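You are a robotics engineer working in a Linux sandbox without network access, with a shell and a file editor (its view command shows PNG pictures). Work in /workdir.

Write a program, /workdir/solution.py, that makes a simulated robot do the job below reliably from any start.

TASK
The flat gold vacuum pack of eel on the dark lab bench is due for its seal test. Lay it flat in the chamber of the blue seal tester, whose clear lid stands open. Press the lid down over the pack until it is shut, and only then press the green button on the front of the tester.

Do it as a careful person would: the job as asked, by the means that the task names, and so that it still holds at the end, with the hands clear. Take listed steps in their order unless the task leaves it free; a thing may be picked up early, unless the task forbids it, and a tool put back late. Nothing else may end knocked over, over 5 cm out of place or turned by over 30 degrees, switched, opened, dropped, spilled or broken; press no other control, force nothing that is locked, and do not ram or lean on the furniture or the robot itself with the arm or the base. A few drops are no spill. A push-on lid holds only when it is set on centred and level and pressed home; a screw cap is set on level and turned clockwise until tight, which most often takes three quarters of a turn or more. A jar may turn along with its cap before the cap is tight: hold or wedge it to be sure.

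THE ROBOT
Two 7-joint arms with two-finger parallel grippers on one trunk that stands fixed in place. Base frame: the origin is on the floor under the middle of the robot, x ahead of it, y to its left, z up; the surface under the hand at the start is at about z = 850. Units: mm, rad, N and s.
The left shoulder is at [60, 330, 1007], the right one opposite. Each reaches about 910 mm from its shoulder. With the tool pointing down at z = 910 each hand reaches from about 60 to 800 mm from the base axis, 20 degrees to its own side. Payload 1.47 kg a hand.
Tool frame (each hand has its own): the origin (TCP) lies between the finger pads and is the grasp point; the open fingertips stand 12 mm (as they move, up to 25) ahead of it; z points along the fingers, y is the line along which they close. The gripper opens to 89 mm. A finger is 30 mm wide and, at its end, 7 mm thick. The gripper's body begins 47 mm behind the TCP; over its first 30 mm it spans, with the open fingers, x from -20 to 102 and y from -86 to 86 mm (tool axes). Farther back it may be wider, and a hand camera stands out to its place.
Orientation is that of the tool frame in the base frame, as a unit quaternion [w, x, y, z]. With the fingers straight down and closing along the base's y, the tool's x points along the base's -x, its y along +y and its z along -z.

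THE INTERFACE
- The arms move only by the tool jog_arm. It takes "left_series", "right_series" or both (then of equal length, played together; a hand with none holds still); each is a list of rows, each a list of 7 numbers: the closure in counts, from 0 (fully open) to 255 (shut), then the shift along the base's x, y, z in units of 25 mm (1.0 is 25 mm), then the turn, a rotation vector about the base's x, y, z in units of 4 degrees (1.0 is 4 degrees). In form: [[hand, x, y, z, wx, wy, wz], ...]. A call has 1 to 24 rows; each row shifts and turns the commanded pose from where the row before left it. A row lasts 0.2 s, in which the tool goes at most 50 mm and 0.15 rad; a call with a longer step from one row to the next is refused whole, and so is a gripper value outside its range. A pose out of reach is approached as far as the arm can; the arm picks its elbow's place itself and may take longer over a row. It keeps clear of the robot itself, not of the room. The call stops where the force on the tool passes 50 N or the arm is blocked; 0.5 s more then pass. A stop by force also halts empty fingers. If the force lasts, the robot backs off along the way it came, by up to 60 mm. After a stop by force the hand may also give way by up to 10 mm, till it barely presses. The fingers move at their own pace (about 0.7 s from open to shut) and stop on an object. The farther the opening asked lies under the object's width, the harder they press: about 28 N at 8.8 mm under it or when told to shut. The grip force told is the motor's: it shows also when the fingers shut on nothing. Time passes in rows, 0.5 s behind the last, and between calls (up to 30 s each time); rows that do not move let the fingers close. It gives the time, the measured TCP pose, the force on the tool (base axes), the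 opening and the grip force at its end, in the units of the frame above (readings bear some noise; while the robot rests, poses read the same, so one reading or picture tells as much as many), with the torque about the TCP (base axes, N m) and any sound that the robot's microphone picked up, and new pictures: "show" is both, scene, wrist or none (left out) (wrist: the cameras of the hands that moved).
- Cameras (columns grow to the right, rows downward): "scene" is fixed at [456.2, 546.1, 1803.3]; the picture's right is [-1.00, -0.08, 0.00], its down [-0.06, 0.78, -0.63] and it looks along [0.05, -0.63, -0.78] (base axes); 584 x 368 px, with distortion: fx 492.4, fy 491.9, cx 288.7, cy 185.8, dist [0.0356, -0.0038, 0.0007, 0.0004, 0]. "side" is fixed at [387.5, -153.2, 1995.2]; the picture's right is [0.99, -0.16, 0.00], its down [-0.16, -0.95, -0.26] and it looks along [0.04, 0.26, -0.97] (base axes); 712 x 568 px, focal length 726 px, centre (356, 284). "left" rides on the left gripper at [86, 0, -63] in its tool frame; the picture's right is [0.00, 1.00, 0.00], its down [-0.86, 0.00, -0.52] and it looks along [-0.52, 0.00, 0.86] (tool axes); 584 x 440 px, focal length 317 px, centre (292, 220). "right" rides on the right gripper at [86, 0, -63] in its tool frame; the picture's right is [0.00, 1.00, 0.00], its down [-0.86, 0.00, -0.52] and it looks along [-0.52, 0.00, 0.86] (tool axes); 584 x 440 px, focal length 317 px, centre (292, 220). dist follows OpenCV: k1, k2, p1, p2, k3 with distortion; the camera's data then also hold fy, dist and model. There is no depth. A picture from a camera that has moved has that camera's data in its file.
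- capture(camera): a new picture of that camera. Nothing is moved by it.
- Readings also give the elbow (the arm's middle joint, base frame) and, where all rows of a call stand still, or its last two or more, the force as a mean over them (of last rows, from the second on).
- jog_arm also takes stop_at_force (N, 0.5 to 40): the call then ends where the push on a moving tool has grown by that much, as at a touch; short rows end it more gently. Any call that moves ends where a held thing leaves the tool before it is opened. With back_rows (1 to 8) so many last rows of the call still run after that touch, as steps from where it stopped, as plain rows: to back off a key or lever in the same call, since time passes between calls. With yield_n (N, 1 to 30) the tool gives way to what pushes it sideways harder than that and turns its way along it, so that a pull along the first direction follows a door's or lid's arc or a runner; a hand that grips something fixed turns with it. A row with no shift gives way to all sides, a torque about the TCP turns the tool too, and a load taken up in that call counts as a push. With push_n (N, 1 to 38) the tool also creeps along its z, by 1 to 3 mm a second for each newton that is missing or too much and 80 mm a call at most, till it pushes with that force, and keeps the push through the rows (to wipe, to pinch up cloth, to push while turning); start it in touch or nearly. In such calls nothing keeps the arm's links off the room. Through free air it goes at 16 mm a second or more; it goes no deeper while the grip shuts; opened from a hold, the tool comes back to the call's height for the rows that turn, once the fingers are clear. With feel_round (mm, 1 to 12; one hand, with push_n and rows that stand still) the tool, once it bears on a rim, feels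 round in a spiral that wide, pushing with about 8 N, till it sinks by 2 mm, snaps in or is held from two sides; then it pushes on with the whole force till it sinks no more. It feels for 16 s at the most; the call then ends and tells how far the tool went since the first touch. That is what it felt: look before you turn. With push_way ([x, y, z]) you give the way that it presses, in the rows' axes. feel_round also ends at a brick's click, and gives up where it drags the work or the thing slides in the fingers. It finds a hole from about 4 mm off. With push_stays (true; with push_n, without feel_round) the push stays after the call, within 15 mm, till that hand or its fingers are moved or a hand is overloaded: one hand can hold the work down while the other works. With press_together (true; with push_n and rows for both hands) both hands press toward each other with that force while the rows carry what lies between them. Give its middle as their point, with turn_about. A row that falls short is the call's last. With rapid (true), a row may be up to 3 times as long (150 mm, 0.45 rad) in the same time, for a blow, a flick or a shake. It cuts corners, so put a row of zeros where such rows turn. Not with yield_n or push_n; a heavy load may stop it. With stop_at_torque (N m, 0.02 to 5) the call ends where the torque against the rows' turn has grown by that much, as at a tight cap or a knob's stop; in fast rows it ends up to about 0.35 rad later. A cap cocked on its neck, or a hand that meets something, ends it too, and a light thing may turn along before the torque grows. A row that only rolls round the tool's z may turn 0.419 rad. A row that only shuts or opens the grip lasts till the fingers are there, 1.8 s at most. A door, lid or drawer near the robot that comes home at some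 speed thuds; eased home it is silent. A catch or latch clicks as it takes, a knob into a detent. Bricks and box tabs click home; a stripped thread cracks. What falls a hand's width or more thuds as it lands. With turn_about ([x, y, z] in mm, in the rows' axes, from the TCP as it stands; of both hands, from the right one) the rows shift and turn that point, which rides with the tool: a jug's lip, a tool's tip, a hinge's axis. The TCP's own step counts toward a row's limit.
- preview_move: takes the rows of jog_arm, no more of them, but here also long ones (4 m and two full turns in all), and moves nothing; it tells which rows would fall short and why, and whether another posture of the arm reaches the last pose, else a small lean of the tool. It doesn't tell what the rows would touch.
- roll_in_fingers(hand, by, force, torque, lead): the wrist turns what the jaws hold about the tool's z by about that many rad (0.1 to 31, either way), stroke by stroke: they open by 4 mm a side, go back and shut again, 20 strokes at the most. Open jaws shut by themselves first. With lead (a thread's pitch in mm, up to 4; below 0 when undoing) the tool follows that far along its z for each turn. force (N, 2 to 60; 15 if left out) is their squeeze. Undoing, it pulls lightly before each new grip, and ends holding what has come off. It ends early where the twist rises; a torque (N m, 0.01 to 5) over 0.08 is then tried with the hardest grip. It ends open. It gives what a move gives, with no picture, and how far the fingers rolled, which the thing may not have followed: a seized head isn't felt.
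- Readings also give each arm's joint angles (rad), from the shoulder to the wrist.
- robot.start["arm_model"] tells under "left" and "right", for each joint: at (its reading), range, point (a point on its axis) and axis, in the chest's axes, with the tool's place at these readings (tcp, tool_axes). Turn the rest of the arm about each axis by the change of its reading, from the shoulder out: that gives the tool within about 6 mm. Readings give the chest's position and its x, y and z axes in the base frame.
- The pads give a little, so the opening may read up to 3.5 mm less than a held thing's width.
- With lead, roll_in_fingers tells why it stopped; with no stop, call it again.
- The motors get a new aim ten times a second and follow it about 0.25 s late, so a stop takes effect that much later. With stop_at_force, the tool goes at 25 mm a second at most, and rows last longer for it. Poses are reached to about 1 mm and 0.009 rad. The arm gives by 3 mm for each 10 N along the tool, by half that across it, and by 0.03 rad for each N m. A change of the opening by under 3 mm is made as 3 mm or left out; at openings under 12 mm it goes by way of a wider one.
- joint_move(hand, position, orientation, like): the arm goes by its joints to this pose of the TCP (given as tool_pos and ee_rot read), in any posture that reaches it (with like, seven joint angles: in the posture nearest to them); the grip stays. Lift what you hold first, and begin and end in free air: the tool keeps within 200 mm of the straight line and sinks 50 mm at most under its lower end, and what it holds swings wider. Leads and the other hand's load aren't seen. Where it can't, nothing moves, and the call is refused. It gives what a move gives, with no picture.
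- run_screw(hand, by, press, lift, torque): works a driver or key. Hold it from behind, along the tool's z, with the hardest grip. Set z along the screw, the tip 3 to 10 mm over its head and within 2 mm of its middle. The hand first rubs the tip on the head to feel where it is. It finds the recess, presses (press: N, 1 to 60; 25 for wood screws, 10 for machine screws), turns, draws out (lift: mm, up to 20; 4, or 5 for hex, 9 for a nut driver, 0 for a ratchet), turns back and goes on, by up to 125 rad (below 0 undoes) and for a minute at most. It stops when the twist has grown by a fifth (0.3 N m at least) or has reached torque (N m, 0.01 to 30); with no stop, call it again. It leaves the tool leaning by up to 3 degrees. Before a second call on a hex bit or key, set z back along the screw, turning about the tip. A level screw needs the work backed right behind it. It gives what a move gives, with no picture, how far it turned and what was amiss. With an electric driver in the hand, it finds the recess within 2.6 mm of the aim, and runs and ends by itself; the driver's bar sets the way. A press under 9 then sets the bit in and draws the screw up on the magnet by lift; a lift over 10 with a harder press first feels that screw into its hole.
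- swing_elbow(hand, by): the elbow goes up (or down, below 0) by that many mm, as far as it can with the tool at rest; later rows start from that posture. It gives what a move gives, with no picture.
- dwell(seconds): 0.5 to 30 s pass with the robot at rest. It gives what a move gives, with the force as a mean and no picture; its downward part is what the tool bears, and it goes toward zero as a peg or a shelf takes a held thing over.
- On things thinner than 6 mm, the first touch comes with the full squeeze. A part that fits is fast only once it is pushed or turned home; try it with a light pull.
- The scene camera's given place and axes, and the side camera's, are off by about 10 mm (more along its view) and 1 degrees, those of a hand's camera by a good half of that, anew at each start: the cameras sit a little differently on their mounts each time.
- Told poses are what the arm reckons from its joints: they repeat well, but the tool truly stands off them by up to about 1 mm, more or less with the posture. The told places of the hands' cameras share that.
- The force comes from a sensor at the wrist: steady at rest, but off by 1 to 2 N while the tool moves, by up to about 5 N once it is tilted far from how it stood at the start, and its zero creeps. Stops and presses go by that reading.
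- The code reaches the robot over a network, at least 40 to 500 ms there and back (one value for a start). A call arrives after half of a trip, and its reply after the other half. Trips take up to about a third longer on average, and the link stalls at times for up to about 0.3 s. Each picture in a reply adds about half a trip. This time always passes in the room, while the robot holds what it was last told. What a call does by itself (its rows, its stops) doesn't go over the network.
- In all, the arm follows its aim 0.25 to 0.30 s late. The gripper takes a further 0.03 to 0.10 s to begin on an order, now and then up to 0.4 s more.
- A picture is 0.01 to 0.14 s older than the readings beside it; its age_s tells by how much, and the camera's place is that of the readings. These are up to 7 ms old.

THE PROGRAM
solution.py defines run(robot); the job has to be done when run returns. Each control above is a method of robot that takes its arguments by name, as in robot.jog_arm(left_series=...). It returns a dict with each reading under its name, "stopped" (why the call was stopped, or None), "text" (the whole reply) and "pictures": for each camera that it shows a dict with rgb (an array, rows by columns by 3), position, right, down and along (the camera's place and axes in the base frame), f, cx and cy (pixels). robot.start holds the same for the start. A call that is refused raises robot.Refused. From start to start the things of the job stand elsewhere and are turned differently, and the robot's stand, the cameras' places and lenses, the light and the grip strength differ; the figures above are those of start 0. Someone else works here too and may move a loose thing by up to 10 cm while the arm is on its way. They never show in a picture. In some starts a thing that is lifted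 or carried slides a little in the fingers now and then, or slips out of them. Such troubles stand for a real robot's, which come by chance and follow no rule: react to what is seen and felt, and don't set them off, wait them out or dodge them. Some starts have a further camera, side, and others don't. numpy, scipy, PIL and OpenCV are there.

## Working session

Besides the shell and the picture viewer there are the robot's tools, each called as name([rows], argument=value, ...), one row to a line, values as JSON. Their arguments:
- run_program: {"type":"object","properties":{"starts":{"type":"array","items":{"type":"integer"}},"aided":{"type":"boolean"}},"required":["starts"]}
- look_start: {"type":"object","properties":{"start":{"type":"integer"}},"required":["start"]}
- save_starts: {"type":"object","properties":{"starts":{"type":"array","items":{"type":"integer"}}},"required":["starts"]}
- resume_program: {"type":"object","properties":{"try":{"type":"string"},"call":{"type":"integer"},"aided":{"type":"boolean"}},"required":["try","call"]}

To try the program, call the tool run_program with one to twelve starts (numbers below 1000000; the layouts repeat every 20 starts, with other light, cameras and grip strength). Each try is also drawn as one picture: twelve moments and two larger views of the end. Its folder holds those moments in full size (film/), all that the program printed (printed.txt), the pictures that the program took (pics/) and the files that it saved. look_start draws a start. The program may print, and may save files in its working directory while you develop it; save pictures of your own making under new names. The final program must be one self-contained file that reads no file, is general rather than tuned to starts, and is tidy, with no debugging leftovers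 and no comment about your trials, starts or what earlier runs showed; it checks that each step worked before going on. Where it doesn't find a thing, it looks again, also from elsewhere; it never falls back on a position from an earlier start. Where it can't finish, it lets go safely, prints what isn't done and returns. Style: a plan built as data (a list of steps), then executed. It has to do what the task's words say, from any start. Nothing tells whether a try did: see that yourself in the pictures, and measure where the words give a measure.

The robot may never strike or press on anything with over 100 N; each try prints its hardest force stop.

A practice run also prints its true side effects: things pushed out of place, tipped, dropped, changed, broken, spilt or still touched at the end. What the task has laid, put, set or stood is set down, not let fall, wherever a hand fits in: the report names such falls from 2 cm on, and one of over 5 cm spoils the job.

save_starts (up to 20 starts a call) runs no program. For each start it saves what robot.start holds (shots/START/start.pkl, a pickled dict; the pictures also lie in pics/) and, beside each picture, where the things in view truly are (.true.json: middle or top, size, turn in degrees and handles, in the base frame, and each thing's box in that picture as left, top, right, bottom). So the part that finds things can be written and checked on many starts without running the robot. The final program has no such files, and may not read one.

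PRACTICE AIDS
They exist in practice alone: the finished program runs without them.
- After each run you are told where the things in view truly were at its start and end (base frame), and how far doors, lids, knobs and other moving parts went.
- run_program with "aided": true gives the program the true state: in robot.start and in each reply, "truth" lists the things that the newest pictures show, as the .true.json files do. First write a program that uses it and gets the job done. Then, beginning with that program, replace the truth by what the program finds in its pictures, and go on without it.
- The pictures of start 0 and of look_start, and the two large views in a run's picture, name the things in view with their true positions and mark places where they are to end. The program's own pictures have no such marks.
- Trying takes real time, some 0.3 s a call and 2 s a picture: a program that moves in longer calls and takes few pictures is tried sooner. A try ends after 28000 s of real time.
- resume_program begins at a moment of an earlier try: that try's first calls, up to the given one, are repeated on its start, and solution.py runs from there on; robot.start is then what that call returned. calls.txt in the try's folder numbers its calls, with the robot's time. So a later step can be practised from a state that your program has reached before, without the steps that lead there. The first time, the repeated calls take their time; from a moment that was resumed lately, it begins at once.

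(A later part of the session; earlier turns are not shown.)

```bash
        template = pack_template(yaw, np.arange(-half, half + 1) * cell)
        _, score, _, (j, i) = cv2.minMaxLoc(cv2.matchTemplate(top, template, cv2.TM_CCORR))
        matches.append((score, xs[i + half], ys[j + half], yaw))
    score, *spot = max(matches)
    return np.array(spot), score


Sighting = namedtuple("Sighting", "spot z score flat")


def see_pack(view, tester):
    """Match the pack, then fit its outline. `flat` is the share of the outline that fits."""
    rough, score = match_pack(view, tester)
    z = float(surface_z(tester, at_z(rough, 0)))
    yellow = view.smooth() @ np.float32([0.5, 0.5, -1])
    scale = view.pixels_per_mm(at_z(rough, z))
    spot, spread = rough, np.array([20, 20, 0.2])

    def misses(trial):
        return ((view.project(to_base(trial, PACK_EDGE, z + 1.5)) - found) * normals).sum(1) / scale

    for reach in (12, 5, 2.5):
        points = to_base(spot, PACK_EDGE, z + 1.5)
        pixels, normals = view.project(points), view.edge_normals(points, PACK_EDGE_WAYS @ turn_z(spot[2]).T)
        found, rise = steepest_rise(yellow, pixels, normals, max(2.0, reach * scale))
        usable = view.shows(pixels) & (rise > 6)
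        spot = least_squares(lambda trial: np.append(misses(trial)[usable], (trial - rough) / spread), spot,
                             loss="cauchy", f_scale=max(1.0, reach / 4), x_scale=spread).x
    flat = (usable & (np.abs(misses(spot)) < 2.5)).sum() / max(view.shows(pixels).sum(), 40)
    return Sighting(spot, z, score, flat)


def patches(view, mask, z, smallest, largest):
    """The places, taken to be at height z, of the mask's patches whose size in mm is in range."""
    mask = cv2.morphologyEx(mask.astype(np.uint8), cv2.MORPH_CLOSE, np.ones((3, 3), np.uint8))
    _, _, stats, centres = cv2.connectedComponentsWithStats(mask)
    places = [(view.point_at(centre, z), area) for centre, area in zip(centres[1:], stats[1:, 4]) if area >= 10]
    return [place for place, area in places if smallest < np.sqrt(area) / view.pixels_per_mm(place) < largest]


def green_buttons(view):
    red, green = view.tints()
    return patches(view, (red < -0.10) & (green > 0.05), BUTTON[2], 9, 32)


def red_switches(view):
    red, green = view.tints()
    return patches(view, (red > 0.28) & (green < 0.12), SWITCH[2], 16, 45)


def see_tester(views, tolerance):
    """The spot where a green button and a red switch lie as on the tester, before a blue top."""
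    span = (SWITCH - BUTTON)[:2]
    top = np.array(list(product((-135, -60, 0, 60), np.linspace(-190, 190, 9), [FLOOR_Z])))
    blues = [view.tints()[1] for view in views]
    buttons = [place for view in views for place in green_buttons(view)]
    switches = [place for view in views for place in red_switches(view)]
    best, best_score = None, 0.0
    for button, switch in product(buttons, switches):
        seen = (switch - button)[:2]
        yaw = wrap(np.arctan2(seen[1], seen[0]) - np.arctan2(span[1], span[0]))
        misfit = abs(np.linalg.norm(seen) - np.linalg.norm(span))
        if misfit > tolerance or abs(yaw) > 0.6:
            continue
        spot = np.append((button + switch - turn_z(yaw) @ (BUTTON + SWITCH))[:2] / 2, yaw)
        pixels = [view.project(to_base(spot, top)) for view in views]
        tints = np.concatenate([sample(blue, at)[view.shows(at)] for view, blue, at in zip(views, blues, pixels)])
        score = (tints < -0.06).sum() / max(len(tints), 10) - 0.4 - 0.2 * misfit / tolerance
        if score > best_score:
            best, best_score = spot, score
    return best


def read_display(view, tester):
    """The lit lettering of the tester's display, seen square on."""
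    z, y = np.meshgrid(np.arange(98, 52, -1.0) + BENCH_Z, np.arange(66, -66, -1.0), indexing="ij")
    pixels = view.project(to_base(tester, np.stack([np.full_like(y, FRONT_X - 2), y, z], -1)))
    return sample(view.smooth().max(2), pixels).astype(np.float32)


# ---------------------------------------------------------------- moving

class Arm:
    """One arm: its commanded pose, its last readings and its camera."""

    def __init__(self, robot, hand):
        model = robot.start["arm_model"][hand]
        chest = np.array(robot.start["chest axes"], float).T
        self.robot, self.hand, self.reply = robot, hand, robot.start
        self.shoulder = chest @ model["point"][1] + robot.start["chest position"]
        self.side = np.sign(self.shoulder[1])
        self.roll_sense = np.sign(model["axis"][0][2])
        self.gap = OPEN
        self.p, self.R = self.measured()
        self.mount, self.mount_fit = np.zeros(6), 0.0

    def read(self, name):
        return np.array(self.reply[f"{self.hand}_{name}"], float)

    def measured(self):
        return self.read("tool_pos"), Rotation.from_quat(np.roll(self.read("ee_rot"), -1)).as_matrix()

    def holds(self, width, slack):
        return abs(self.read("finger_gap") - width) < slack and self.read("gripper_force") > 6

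    def view(self, picture):
        """The picture as a View; with open fingers it also serves to calibrate the camera."""
        if self.mount_fit < 0.95 and self.read("finger_gap") > OPEN - 1:
            mount, fit = fit_mount(picture, *self.measured())
            if fit > max(self.mount_fit, 0.4):
                self.mount, self.mount_fit = mount, fit
        return View(picture, self.mount)

    def look(self):
        self.reply = self.robot.capture(camera=self.hand)
        return self.view(self.reply["pictures"][self.hand])

    def bearing(self, p):
        return np.arctan2(p[1] - self.shoulder[1], p[0] - self.shoulder[0])

    def winding(self, p, R):
        return wrap(heading_and_swing(R)[0] - self.bearing(p))

    def stretch(self, p, R):
        """The distance from shoulder to wrist that this pose needs."""
        offset = p - WRIST_BACK * R[:, 2] - self.shoulder
        along = offset @ R[:, 2]
        return np.hypot(along, np.linalg.norm(offset - along * R[:, 2]) - WRIST_ASIDE)

    def leaned(self, p, R):
        """R, with the fingers leaned outward as little as brings p within reach."""
        axis = np.cross(-UP, turn_z(self.bearing(p))[:, 0])
        options = [spin(axis * lean) @ R for lean in np.arange(0, 0.6, 0.02)]
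        return next((option for option in options if self.stretch(p, option) < WRIST_REACH), options[-1])

    def follow(self, poses, **options):
        """Run through the poses, a row each; tell whether the last one was reached unstopped."""
        for first in range(0, len(poses), 24):
            rows = []
            for p, R in poses[first:first + 24]:
                turn = Rotation.from_matrix(R @ self.R.T).as_rotvec(degrees=True)
                rows.append([float(v) for v in (255 * (1 - self.gap / OPEN), *(p - self.p) / 25, *turn / 4)])
                self.p, self.R = p, R
            self.reply = self.robot.jog_arm(**{f"{self.hand}_series": rows}, **options)
            if self.reply["stopped"] or np.linalg.norm(self.read("tool_pos") - self.p) > 20:
                self.p, self.R = self.measured()
                return False
        return True

    def route(self, p, R, step, turn):
        """A straight way to the pose, turning the way round that keeps the wrist within its range."""
        (start, swing_from), (end, swing_to) = heading_and_swing(self.R), heading_and_swing(R)
        wound = self.bearing(self.p) - self.roll_sense * self.read("joint angles")[6]
        start = wound + wrap(start - wound)
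        change = wrap(end - start)
        if abs(change) > 0.7:
            change = self.bearing(p) + self.winding(p, R) - start
        angle = abs(change) + np.linalg.norm(swing_to - swing_from)
        count = int(max(np.linalg.norm(p - self.p) / step, angle / turn)) + 1
        return [(self.p + (p - self.p) * k, tool(start + change * k, swing_from + (swing_to - swing_from) * k))
                for k in np.arange(1, count + 1) / count]

    def move(self, p, R=None, step=40.0, turn=0.14):
        if not self.follow(self.route(p, self.R if R is None else R, step, turn)):
            raise Failed(f"the {self.hand} arm did not get through ({self.reply['stopped'] or 'out of reach'})")

    def feel(self, p, force, step=3.0, R=None):
        """Creep toward p; tell whether something pushed back with this force on the way."""
        return not self.follow(self.route(p, self.R if R is None else R, step, 0.05), stop_at_force=force)

    def grip(self, gap):
        self.gap = gap
        self.follow([(self.p, self.R)] * 2)

    def rise(self, z=TRAVEL_Z, step=40.0):
        if self.p[2] < z - 5:
            p = at_z(self.p, z)
            self.move(p, self.leaned(p, self.R), step)

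    def travel(self, p, R):
        """Go up clear of the chamber's rim and over to p, leaning where the reach needs it."""
        self.rise()
        self.move(p, self.leaned(p, R))

    def park(self):
        self.rise(RIM_Z + 130)
        self.move(self.shoulder + [140, 20 * self.side, 250], tool(self.side * np.pi / 2))


# ---------------------------------------------------------------- choosing how to take the pack

Hold = namedtuple("Hold", "arm station twist")  # where along the pack, and the heading against it


def hold_pose(hold, spot, z):
    return to_base(spot, [hold.station, 0, 0], z), tool(spot[2] + hold.twist)


def usable(hold, spot, z, tester, margin):
    p, R = hold_pose(hold, spot, z)
    return (abs(hold.arm.winding(p, R)) < WRIST_WIND
            and hold.arm.stretch(p + 50 * UP, R) < WRIST_REACH - 2 * margin
            and hand_clearance(tester, p, R) > margin)


def pinch_for(arm, spot, z, tester, margin):
    """A pinch across the eel that the arm reaches with room to spare, camera over the head if it can."""
    holds = [Hold(arm, station, twist) for station, twist in product(GRIP_STATIONS, (np.pi, 0.0))]
    grip_z = z + FLANGE_THICKNESS + fingertip_reach(OPEN)
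    return next((hold for hold in holds if usable(hold, spot, grip_z, tester, margin)), None)


def slide_for(arms, spot, tester):
    """A fingertip press on the eel and the shortest slide after which the first arm can pinch it."""
    press_z = BENCH_Z + PACK_THICKNESS + fingertip_reach(SLIDE_GAP)
    twists = [side * np.pi / 2 + skew for skew in (0, 0.25, -0.25, 0.5, -0.5) for side in (1, -1)]
    holds = [Hold(arm, station, twist) for arm in arms for station in (BALANCE_STATION, 0.0, -60.0) for twist in twists]
    holds = [hold for hold in holds if usable(hold, spot, press_z, tester, 6)]
    nearest = min(to_local(tester, at_z(spot, 0))[0], FRONT_X - FREE_STRIP)
    room = min(clearance(tester, to_base(spot, PACK_EDGE, BENCH_Z)), 6.0) - 0.5
    for distance, turn, way in product(np.arange(15, 260, 15), (0, 0.35, -0.35), np.radians(np.arange(0, 360, 20))):
        shift = np.array([distance * np.cos(way), distance * np.sin(way), turn])
        path = [spot + shift * k for k in np.linspace(1, 0, 6, endpoint=False)]
        if (to_local(tester, at_z(path[0], 0))[0] < nearest
                or any(clearance(tester, to_base(on, PACK_EDGE, BENCH_Z)) < room for on in path)
                or not pinch_for(arms[0], path[0], BENCH_Z, tester, 12)):
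            continue
        for hold in holds:
            if all(usable(hold, on, press_z, tester, 5) for on in path):
                return hold, shift
    raise Failed("there is no way to get a hold on the pack where it lies")


SLIDE_GAP = 60.0


# ---------------------------------------------------------------- the job

class Job:
    def __init__(self, robot):
        self.robot = robot
        self.arms = [Arm(robot, "left"), Arm(robot, "right")]
        self.hand_views = [arm.view(robot.start["pictures"][arm.hand]) for arm in self.arms]
        self.room_cameras = [name for name in robot.start["pictures"] if name not in ("left", "right")]
        self.room_views = [View(robot.start["pictures"][name]) for name in self.room_cameras]
        self.tester = self.pack = self.hold = None

    @property
    def arm(self):
        """The arm nearer to the tester; it does all but slide a far pack closer."""
        return self.arms[0]

    def fresh_views(self):
        """New pictures: from the room's cameras, then from a hand at several places over the bench."""
        for name in self.room_cameras:
            yield View(self.robot.capture(camera=name)["pictures"][name])
        for x, y, heading in ((400, 200, -2.7), (400, 0, -2.7), (360, -170, -2.7), (470, 330, -1.6), (470, 0, -1.6)):
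            side = self.arm.side
            self.arm.travel(np.array([x, y * side, RIM_Z + 140]), tool(heading * side))
            yield self.arm.look()

    # -- finding things

    def find_tester(self):
        rough = see_tester(self.hand_views, 25)
        if rough is None:
            rough = see_tester(self.hand_views + self.room_views, 35)
        if rough is not None:
            self.arms.sort(key=lambda arm: np.linalg.norm(arm.shoulder[:2] - rough[:2]))
        self.arms[1].park()
        views = self.fresh_views()
        while True:
            if rough is not None:
                self.arm.travel(to_base(rough, [FRONT_X - 40, 5, RIM_Z + 70]), tool(rough[2] - 3.0 * self.arm.side))
                self.hand_views.append(self.arm.look())
                self.tester = see_tester(self.hand_views[-1:], 10)
                if self.tester is not None:
                    return
            view = next(views, None)
            if view is None:
                self.hand_views = []
                raise Failed("the tester is nowhere to be seen")
            rough = see_tester([view], 35)

    def find_pack(self):
        """Take the best of the pictures not yet used, or else look about."""
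        hand_views, room_views = self.hand_views, self.room_views
        self.hand_views, self.room_views = [], []
        for views in (hand_views, room_views):
            self.pack = max((see_pack(view, self.tester) for view in views), key=lambda s: s.score, default=None)
            if self.pack and self.pack.score > 0.55:
                return
        for view in self.fresh_views():
            self.pack = see_pack(view, self.tester)
            if self.pack.score > 0.5:
                return
        raise Failed("the pack is nowhere to be seen")

    def look_at_pack(self, arm):
        """Look again with this hand; tell how far the pack's ends are from where they were thought."""
        before, now = self.pack, see_pack(arm.look(), self.tester)
        if now.score < 0.35:
            raise Failed("the pack is not where it was")
        self.pack = now
        return np.linalg.norm(to_base(now.spot, PACK_EDGE, now.z) - to_base(before.spot, PACK_EDGE, before.z), axis=1).max()

    def hover(self, hold):
        """Go high over the hold with open fingers and look; tell whether the pack lay as thought."""
        hold.arm.gap = OPEN
        hold.arm.travel(*hold_pose(hold, self.pack.spot, max(TRAVEL_Z, self.pack.z + 130)))
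        return self.look_at_pack(hold.arm) < 30

    def close_in(self, hold, z):
        """Go down to just over the hold and look; tell whether the pack still lies there."""
        hold.arm.move(*hold_pose(hold, self.pack.spot, z + 50))
        return self.look_at_pack(hold.arm) < 12

    # -- moving the pack

    def get_over_pack(self):
        """End just over the pack, ready to pinch; slide it out first if it lies too tight or far."""
        for _ in range(7):
            spot, z = self.pack.spot, self.pack.z
            hold = pinch_for(self.arm, spot, z, self.tester, 7)
            if hold is None and z == BENCH_Z:
                self.slide_pack()
            elif hold is None:
                raise Failed("the hand does not fit beside the pack")
            else:
                grip_z = z + FLANGE_THICKNESS + fingertip_reach(OPEN)
                if (self.hover(hold) and usable(hold, self.pack.spot, grip_z, self.tester, 6)
                        and self.close_in(hold, grip_z) and usable(hold, self.pack.spot, grip_z, self.tester, 4)):
                    self.hold = hold
                    return
        raise Failed("the pack does not stay where the hand can take it")

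    def slide_pack(self):
        hold, shift = slide_for(self.arms, self.pack.spot, self.tester)
        arm, press_z = hold.arm, BENCH_Z + PACK_THICKNESS + fingertip_reach(SLIDE_GAP)
        if arm is not self.arm:
            self.arm.park()
        if (self.hover(hold) and usable(hold, self.pack.spot, press_z, self.tester, 5)
                and self.close_in(hold, press_z)):
            arm.gap = SLIDE_GAP
            arm.move(*hold_pose(hold, self.pack.spot, press_z + 15), step=10)
            if arm.feel(at_z(arm.p, press_z - 8), 3):
                z = arm.p[2] - 3
                arm.move(at_z(arm.p, z))
                arm.move(*hold_pose(hold, self.pack.spot + shift, z), step=8, turn=0.05)
            arm.move(arm.p + 15 * UP)
            arm.gap = OPEN
            arm.move(arm.p + 35 * UP)
            self.look_at_pack(arm)
        if arm is not self.arm:
            arm.park()

    def pick_pack(self):
        arm, pack = self.arm, self.pack
        flange_z = pack.z + FLANGE_THICKNESS + fingertip_reach(OPEN)
        arm.move(*hold_pose(self.hold, pack.spot, flange_z + 22), step=15)
        if not arm.feel(at_z(arm.p, flange_z - 8), 3.5) or abs(arm.p[2] - flange_z) > 4:
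            raise Failed("the fingertips did not land on the pack's flange")
        arm.move(arm.p + (fingertip_reach(EEL_GRIP_WIDTH) - fingertip_reach(OPEN) - 0.5) * UP)
        arm.grip(EEL_GRIP_WIDTH - 14)
        self.check_grip("the fingers did not close on the eel")
        self.grip_height = arm.read("tool_pos")[2] - pack.z
        arm.move(arm.p + 12 * UP, step=4)
        self.check_grip("the pack slipped out as it was lifted")
        shifts = [np.array([length * np.cos(way), length * np.sin(way), 0])
                  for length, way in product((0, 10, 20, 30, 45), np.radians(np.arange(0, 360, 30)))]
        edge = to_base(pack.spot, PACK_EDGE, max(pack.z + 20, BUTTON[2]))
        away = max(shifts, key=lambda s: min(clearance(self.tester, edge + s), 14) - np.linalg.norm(s) / 100)
        if away.any():
            arm.move(arm.p + away, step=10)
        self.carry(arm.p, arm.R)

    def check_grip(self, complaint):
        if not self.arm.holds(EEL_GRIP_WIDTH, 7):
            raise Failed(complaint)

    def carry(self, over, R):
        """Carry the pack to above this point, all of it higher than the chamber's rim."""
        arm, hold = self.arm, self.hold
        edge = (PACK_EDGE - [hold.station, 0, self.grip_height]) @ tool(hold.twist)
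        p = at_z(over, RIM_Z + 22 + self.grip_height)
        p[2] = RIM_Z + 22 - (edge @ arm.leaned(p + 20 * UP, R).T)[:, 2].min()
        arm.move(p, arm.leaned(p, R), step=25, turn=0.11)
        self.check_grip("the pack slipped out on the way")

    def laying_pose(self):
        """The pose that lays the pack along the middle of the chamber with the least turning and stretching."""
        arm, options = self.arm, []
        for yaw, nearer in product((np.pi / 2, -np.pi / 2), np.arange(4, 30, 4)):
            spot = np.append(to_base(self.tester, [-nearer, 0, 0])[:2], self.tester[2] + yaw)
            p, R = hold_pose(self.hold, spot, FLOOR_Z + self.grip_height)
            turning = abs(arm.winding(p, R) - arm.winding(arm.p, arm.R))
            too_far = max(arm.stretch(p, R) - WRIST_REACH + 5, 0)
            options.append((turning + nearer / 8 + too_far, p, R))
        return min(options, key=lambda option: option[0])[1:]

    def lay_pack(self):
        arm = self.arm
        p, R = self.laying_pose()
        before = to_base(self.tester, [FRONT_X - 60, to_local(self.tester, p)[1], 0])
        self.carry(before, tool(heading_and_swing(arm.R)[0]))
        self.carry(before, R)
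        self.carry(p, R)
        touched = arm.feel(p + 22 * UP, 5, step=5, R=arm.leaned(p + 22 * UP, R)) or arm.feel(p - 6 * UP, 5, R=R)
        self.check_grip("the pack slipped out over the chamber")
        if not touched or arm.p[2] > p[2] + 14:
            raise Failed("the pack did not come down on the chamber's floor")
        arm.grip(OPEN)
        arm.move(arm.p + 25 * UP, arm.leaned(arm.p + 25 * UP, R), step=10)

    def check_pack(self):
        arm = self.arm
        arm.rise()
        arm.travel(to_base(self.tester, [-35, 0, RIM_Z + 75]) + 50 * arm.R[:, 0] * [1, 1, 0],
                   tool(heading_and_swing(arm.R)[0]))
        self.pack = pack = see_pack(arm.look(), self.tester)
        edge = to_local(self.tester, to_base(pack.spot, PACK_EDGE))[:, :2]
        if pack.score < 0.4 or pack.flat < 0.6 or (np.abs(edge) > CHAMBER_HALF + 3).any():
            raise Failed("the pack does not lie flat in the chamber")

    # -- the lid and the button

    def handle_pose(self, angle):
        """The pose that holds the handle's bar, square to the lid, when the lid stands at this angle."""
        lid = spin([0, angle, 0])
        p = to_base(self.tester, HINGE + lid @ HANDLE + [0, 12 * self.arm.side, 0])
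        swing = [0, -max(angle - LID_OPEN + np.pi / 2 - 0.1, 0) * LID_OPEN / (LID_OPEN - 0.1), 0]
        return p, turn_z(self.tester[2]) @ tool(-self.arm.side * np.pi / 2, swing)

    def take_handle(self):
        arm = self.arm
        p, R = self.handle_pose(LID_OPEN)
        arm.gap = 27.0
        arm.travel(to_base(self.tester, [FRONT_X, 40 * arm.side, RIM_Z + 170]), tool(heading_and_swing(R)[0]))
        arm.move(p - 130 * R[:, 2], R)
        arm.move(p - 45 * R[:, 2])
        if arm.feel(p, 8, step=5):
            arm.move(p - 130 * R[:, 2])
            raise Failed("the fingers met the lid beside its handle")
        arm.grip(2.0)
        if not arm.holds(HANDLE_THICKNESS, 4):
            arm.grip(27.0)
            arm.move(p - 130 * R[:, 2])
            raise Failed("the fingers did not close on the handle")

    def lower_lid(self):
        """Take the handle round the hinge, giving way to whatever force lies across its arc."""
        arm, give = self.arm, np.zeros(3)
        for angles in np.array_split(np.linspace(LID_OPEN, 0.07, 33)[1:], 6):
            poses = [self.handle_pose(angle) for angle in angles]
            if not arm.follow([(p + give, R) for p, R in poses]) or not arm.holds(HANDLE_THICKNESS, 4):
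                raise Failed("the lid did not follow the hand")
            across = arm.read("contact_force") @ arm.R * [1, 1, 0]
            give += arm.R @ (across - np.clip(across, -5, 5)) * 0.2
        arm.feel(arm.p - 32 * UP, 10, step=2)
        arm.grip(27.0)
        arm.move(arm.p + 60 * UP, step=15)

    def press_lid(self):
        """Press on the lid's front edge; the fingertips' height tells whether it is shut."""
        arm = self.arm
        shut = to_base(self.tester, [-108, 12 * arm.side, LID_TOP_Z + fingertip_reach(0)])
        arm.gap = 0.0
        arm.move(shut + 35 * UP, step=10)
        for force in (15, 35):
            touched = arm.feel(shut - 22 * UP, force, step=2)
            is_shut = touched and abs(arm.read("tool_pos")[2] - shut[2]) < 3
            arm.move(shut + 15 * UP)
            is_shut = is_shut and arm.feel(shut - 8 * UP, 3, step=2) and arm.p[2] < shut[2] + 3
            arm.move(shut + 35 * UP)
            if is_shut:
                return
        raise Failed("the lid does not stay shut")

    def press_button(self):
        arm, tester = self.arm, self.tester
        R = turn_z(tester[2]) @ tool(0.0, [0, -np.pi / 3, 0])
        ahead = turn_z(tester[2])[:, 0]
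        tip = R @ [14, 0, fingertip_reach(0)]
        watch = to_base(tester, [FRONT_X - 105, -80, BUTTON[2] + 45])
        arm.gap = 0.0
        arm.travel(to_base(tester, [FRONT_X - 80, -80, RIM_Z + 90]), tool(tester[2]))
        arm.move(watch, R)
        view = arm.look()
        before = read_display(view, tester)
        expected = to_base(tester, BUTTON)
        seen = min(green_buttons(view), key=lambda place: np.linalg.norm(place - expected), default=None)
        if seen is None or np.linalg.norm(seen - expected) > 20:
            raise Failed("the green button is not where it belongs")
        face = to_base(tester, BUTTON_FACE + [0, to_local(tester, seen)[1] - BUTTON[1], 0]) - tip
        arm.move(face - 20 * ahead, step=20)
        clicked = False
        for force in (8, 20, 35):
            arm.feel(face + 25 * ahead, force, step=2)
            clicked = "click" in str(arm.reply.get("heard"))
            if clicked:
                break
        arm.move(face - 25 * ahead, step=15)
        arm.move(watch, step=20)
        after = read_display(arm.look(), tester)
        changed = cv2.matchTemplate(before, after[4:-4, 4:-4], cv2.TM_CCOEFF_NORMED).max() < 0.85
        if not (clicked or changed):
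            raise Failed("the tester did not answer the button")

    def clear_hands(self):
        self.arm.gap = OPEN
        self.arm.travel(to_base(self.tester, [FRONT_X - 110, 100 * self.arm.side, RIM_Z + 180]), tool(self.tester[2]))

    # -- when a step fails

    def let_go(self):
        """Set down whatever is held, open the fingers and back away upward."""
        for arm in self.arms:
            if arm.holds(EEL_GRIP_WIDTH, 7):
                if arm.p[2] > RIM_Z:
                    self.carry(to_base(self.tester, [FRONT_X - FREE_STRIP + 10, -40, 0]), tool(self.tester[2] - np.pi / 2))
                arm.feel(at_z(arm.p, BENCH_Z), 5, step=5)
            arm.grip(OPEN)
            arm.rise()
        self.arms[1].park()


Step = namedtuple("Step", "name action retry_from")

PLAN = [
    Step("find the tester", Job.find_tester, "find the tester"),
    Step("find the pack", Job.find_pack, "find the pack"),
    Step("get over the pack", Job.get_over_pack, "find the pack"),
    Step("pick the pack up", Job.pick_pack, "find the pack"),
    Step("lay the pack in the chamber", Job.lay_pack, "find the pack"),
    Step("check that the pack lies flat", Job.check_pack, "find the pack"),
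    Step("take the lid's handle", Job.take_handle, "take the lid's handle"),
    Step("lower the lid", Job.lower_lid, "press the lid shut"),
    Step("press the lid shut", Job.press_lid, "press the lid shut"),
    Step("press the green button", Job.press_button, "press the green button"),
    Step("clear the hands", Job.clear_hands, "clear the hands"),
]
MOST_FAILURES = 4


def run(robot):
    job, names = Job(robot), [step.name for step in PLAN]
    failures, index = Counter(), 0
    while index < len(PLAN):
        step = PLAN[index]
        try:
            step.action(job)
            print(f"done: {step.name}")
            index += 1
        except (Failed, robot.Refused) as trouble:
            print(f"could not {step.name}: {trouble}")
            failures[step.name] += 1
            job.let_go()
            index = names.index(step.retry_from)
            if failures[step.name] >= MOST_FAILURES:
                print("NOT DONE: " + "; ".join(names[index:]))
                return
E
cat > dev.py <<'E'
import sys; sys.path.insert(0,'/workdir')
import numpy as np, importlib, main, time
importlib.reload(main)
np.set_printoptions(precision=1,suppress=True,linewidth=200)
TR={}
class Spy:
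    def __init__(s,r): s.r=r; s.start=r.start; s.Refused=r.Refused; s.note(r.start); s.n=0
    def note(s,o):
        for t in o.get('truth',[]): TR[t['name']]=t
    def __getattr__(s,n):
        f=getattr(s.r,n)
        def g(**k):
            o=f(**k); s.note(o); s.n+=1
            if n=='jog_arm':
                h='left' if 'left_series' in k else 'right'
                print('  #%d %s n%d%s t%.0f'%(s.n,h[0],len(k[h+'_series']),' f%g'%k['stop_at_force'] if 'stop_at_force' in k else '',o['time']),np.array(o[h+'_tool_pos']),'F',np.array(o[h+'_contact_force']),'g',o[h+'_finger_gap'],o[h+'_gripper_force'],'q',np.array(o[h+'_joint angles']),'e',np.round(o[h+'_elbow']).astype(int),o.get('heard') or '',('TOUCH' if 'as much as was asked' in o['stopped'] else 'STOP '+o['stopped']) if o['stopped'] else '')
            return o
        return g
def wrapf(name,show):
    f=getattr(main,name)
    def g(*a,**k):
        t=time.process_time(); o=f(*a,**k); print('  >',name,show(o),'cpu%.1f'%(time.process_time()-t)); return o
    setattr(main,name,g)
def sp(o):
    e=TR.get('vacuum-packed eel'); d=''
    if e: d='err %s'%np.r_[o.spot[:2]-e['centre'][:2],(np.degrees(o.spot[2])-e['yaw']+180)%360-180]+' true %s tilt %s'%(e['centre'],e['tilt'])
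    return '%s %.0f z%.0f score %.2f flat %.2f %s'%(o.spot[:2],np.degrees(o.spot[2]),o.z,o.score,o.flat,d)
wrapf('see_pack',sp)
wrapf('see_tester',lambda o:None if o is None else (o[:2],round(float(np.degrees(o[2])),2)))
wrapf('fit_mount',lambda o:(o[0][:3],np.degrees(o[0][3:]),round(float(o[1]),2)))
wrapf('slide_for',lambda o:(o[0].arm.hand,o[0].station,o[0].twist,o[1]))
def run(robot): main.run(Spy(robot))
E
cat > solution.py <<'E'
import sys; sys.path.insert(0,'/workdir')
from dev import run
E
python3 -c "import main; print(len(main.HAND_POINTS))"
```

```text
1106
```

run_program(starts=[0], aided=true)

```text
start 0: the program crashed; ended at 7 s after 3 calls; force stops 0; side effects: none; picture: runs/009_start0/film.png
truly, at the start (base frame, mm): vacuum-packed eel middle [330.0, -48.0, 858.0], turned 63.0 degrees; seal tester chamber top [590.0, 150.0, 972.0], turned -90.0 degrees; seal tester lid middle [719.0, 150.0, 1165.0], turned to 96.0 degrees (shut 0.0, open 96.0); seal tester test button middle [432.0, 10.0, 925.0], slid to -0.0 (shut 0.0, open 4.0); seal tester power switch middle [429.0, 300.0, 915.0], turned to 90.0 degrees (shut 0.0, open 90.0)
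truly, at the end (base frame, mm): vacuum-packed eel middle [330.0, -48.0, 858.0], turned 63.0 degrees; seal tester chamber top [590.0, 150.0, 972.0], turned -90.0 degrees; seal tester lid middle [719.0, 150.0, 1165.0], turned to 96.0 degrees (shut 0.0, open 96.0); seal tester test button middle [432.0, 10.0, 925.0], slid to -0.0 (shut 0.0, open 4.0); seal tester power switch middle [429.0, 300.0, 915.0], turned to 90.0 degrees (shut 0.0, open 90.0)
truly, parts that move: seal tester lid turns from 0 (shut) to 96 (open) degrees: 96 at the start, 96 to 96 on the way, 96 at the end; seal tester test button slides from 0 (shut) to 4 (open) mm: -0 at the start, -0 to -0 on the way, -0 at the end; seal tester power switch turns from 0 (shut) to 90 (open) degrees: 90 at the start, 90 to 90 on the way, 90 at the end
  > fit_mount (array([-4.5,  3.3,  0. ]), array([-0.3,  0.2, -0.1]), 0.86) cpu0.4
  > fit_mount (array([  5.2,   3.2, -12.9]), array([-0.2,  0. ,  1. ]), 0.61) cpu0.3
  > see_tester (array([591.2, 152.5]), 0.42) cpu0.0
  #1 r n12 t4 [ 199.9 -350.4 1256.7] F [ 0.4 -0.1 -0.3] g 88.7 0.1 q [-0.1 -0.8 -0.   1.8  0.   2.2  1.4] e [-114 -306 1247]  
  #2 l n6 t6 [ 400.4  157.1 1092.3] F [ 0.1 -0.1 -0.2] g 88.7 0.1 q [-1.3 -1.1  0.9  1.9  0.8  1.9  3. ] e [  24   85 1173]  
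Traceback (most recent call last):
  File "/workdir/dev.py", line 32, in run
    def run(robot): main.run(Spy(robot))
                    ~~~~~~~~^^^^^^^^^^^^
  File "/workdir/main.py", line 833, in run
    step.action(job)
    ~~~~~~~~~~~^^^^^
  File "/workdir/main.py", line 557, in find_tester
    self.hand_views.append(self.arm.look())
                           ~~~~~~~~~~~~~^^
  File "/workdir/main.py", line 398, in look
    return self.view(self.reply["pictures"][self.hand])
           ~~~~~~~~~^^^^^^^^^^^^^^^^^^^^^^^^^^^^^^^^^^^
  File "/workdir/main.py", line 390, in view
    if self.mount_fit < 0.95 and self.read("finger_gap") > OPEN - 1:
                                 ~~~~~~~~~^^^^^^^^^^^^^^
  File "/workdir/main.py", line 380, in read
    return np.array(self.reply[f"{self.hand}_{name}"], float)
                    ~~~~~~~~~~^^^^^^^^^^^^^^^^^^^^^^^
KeyError: 'left_finger_gap'
```

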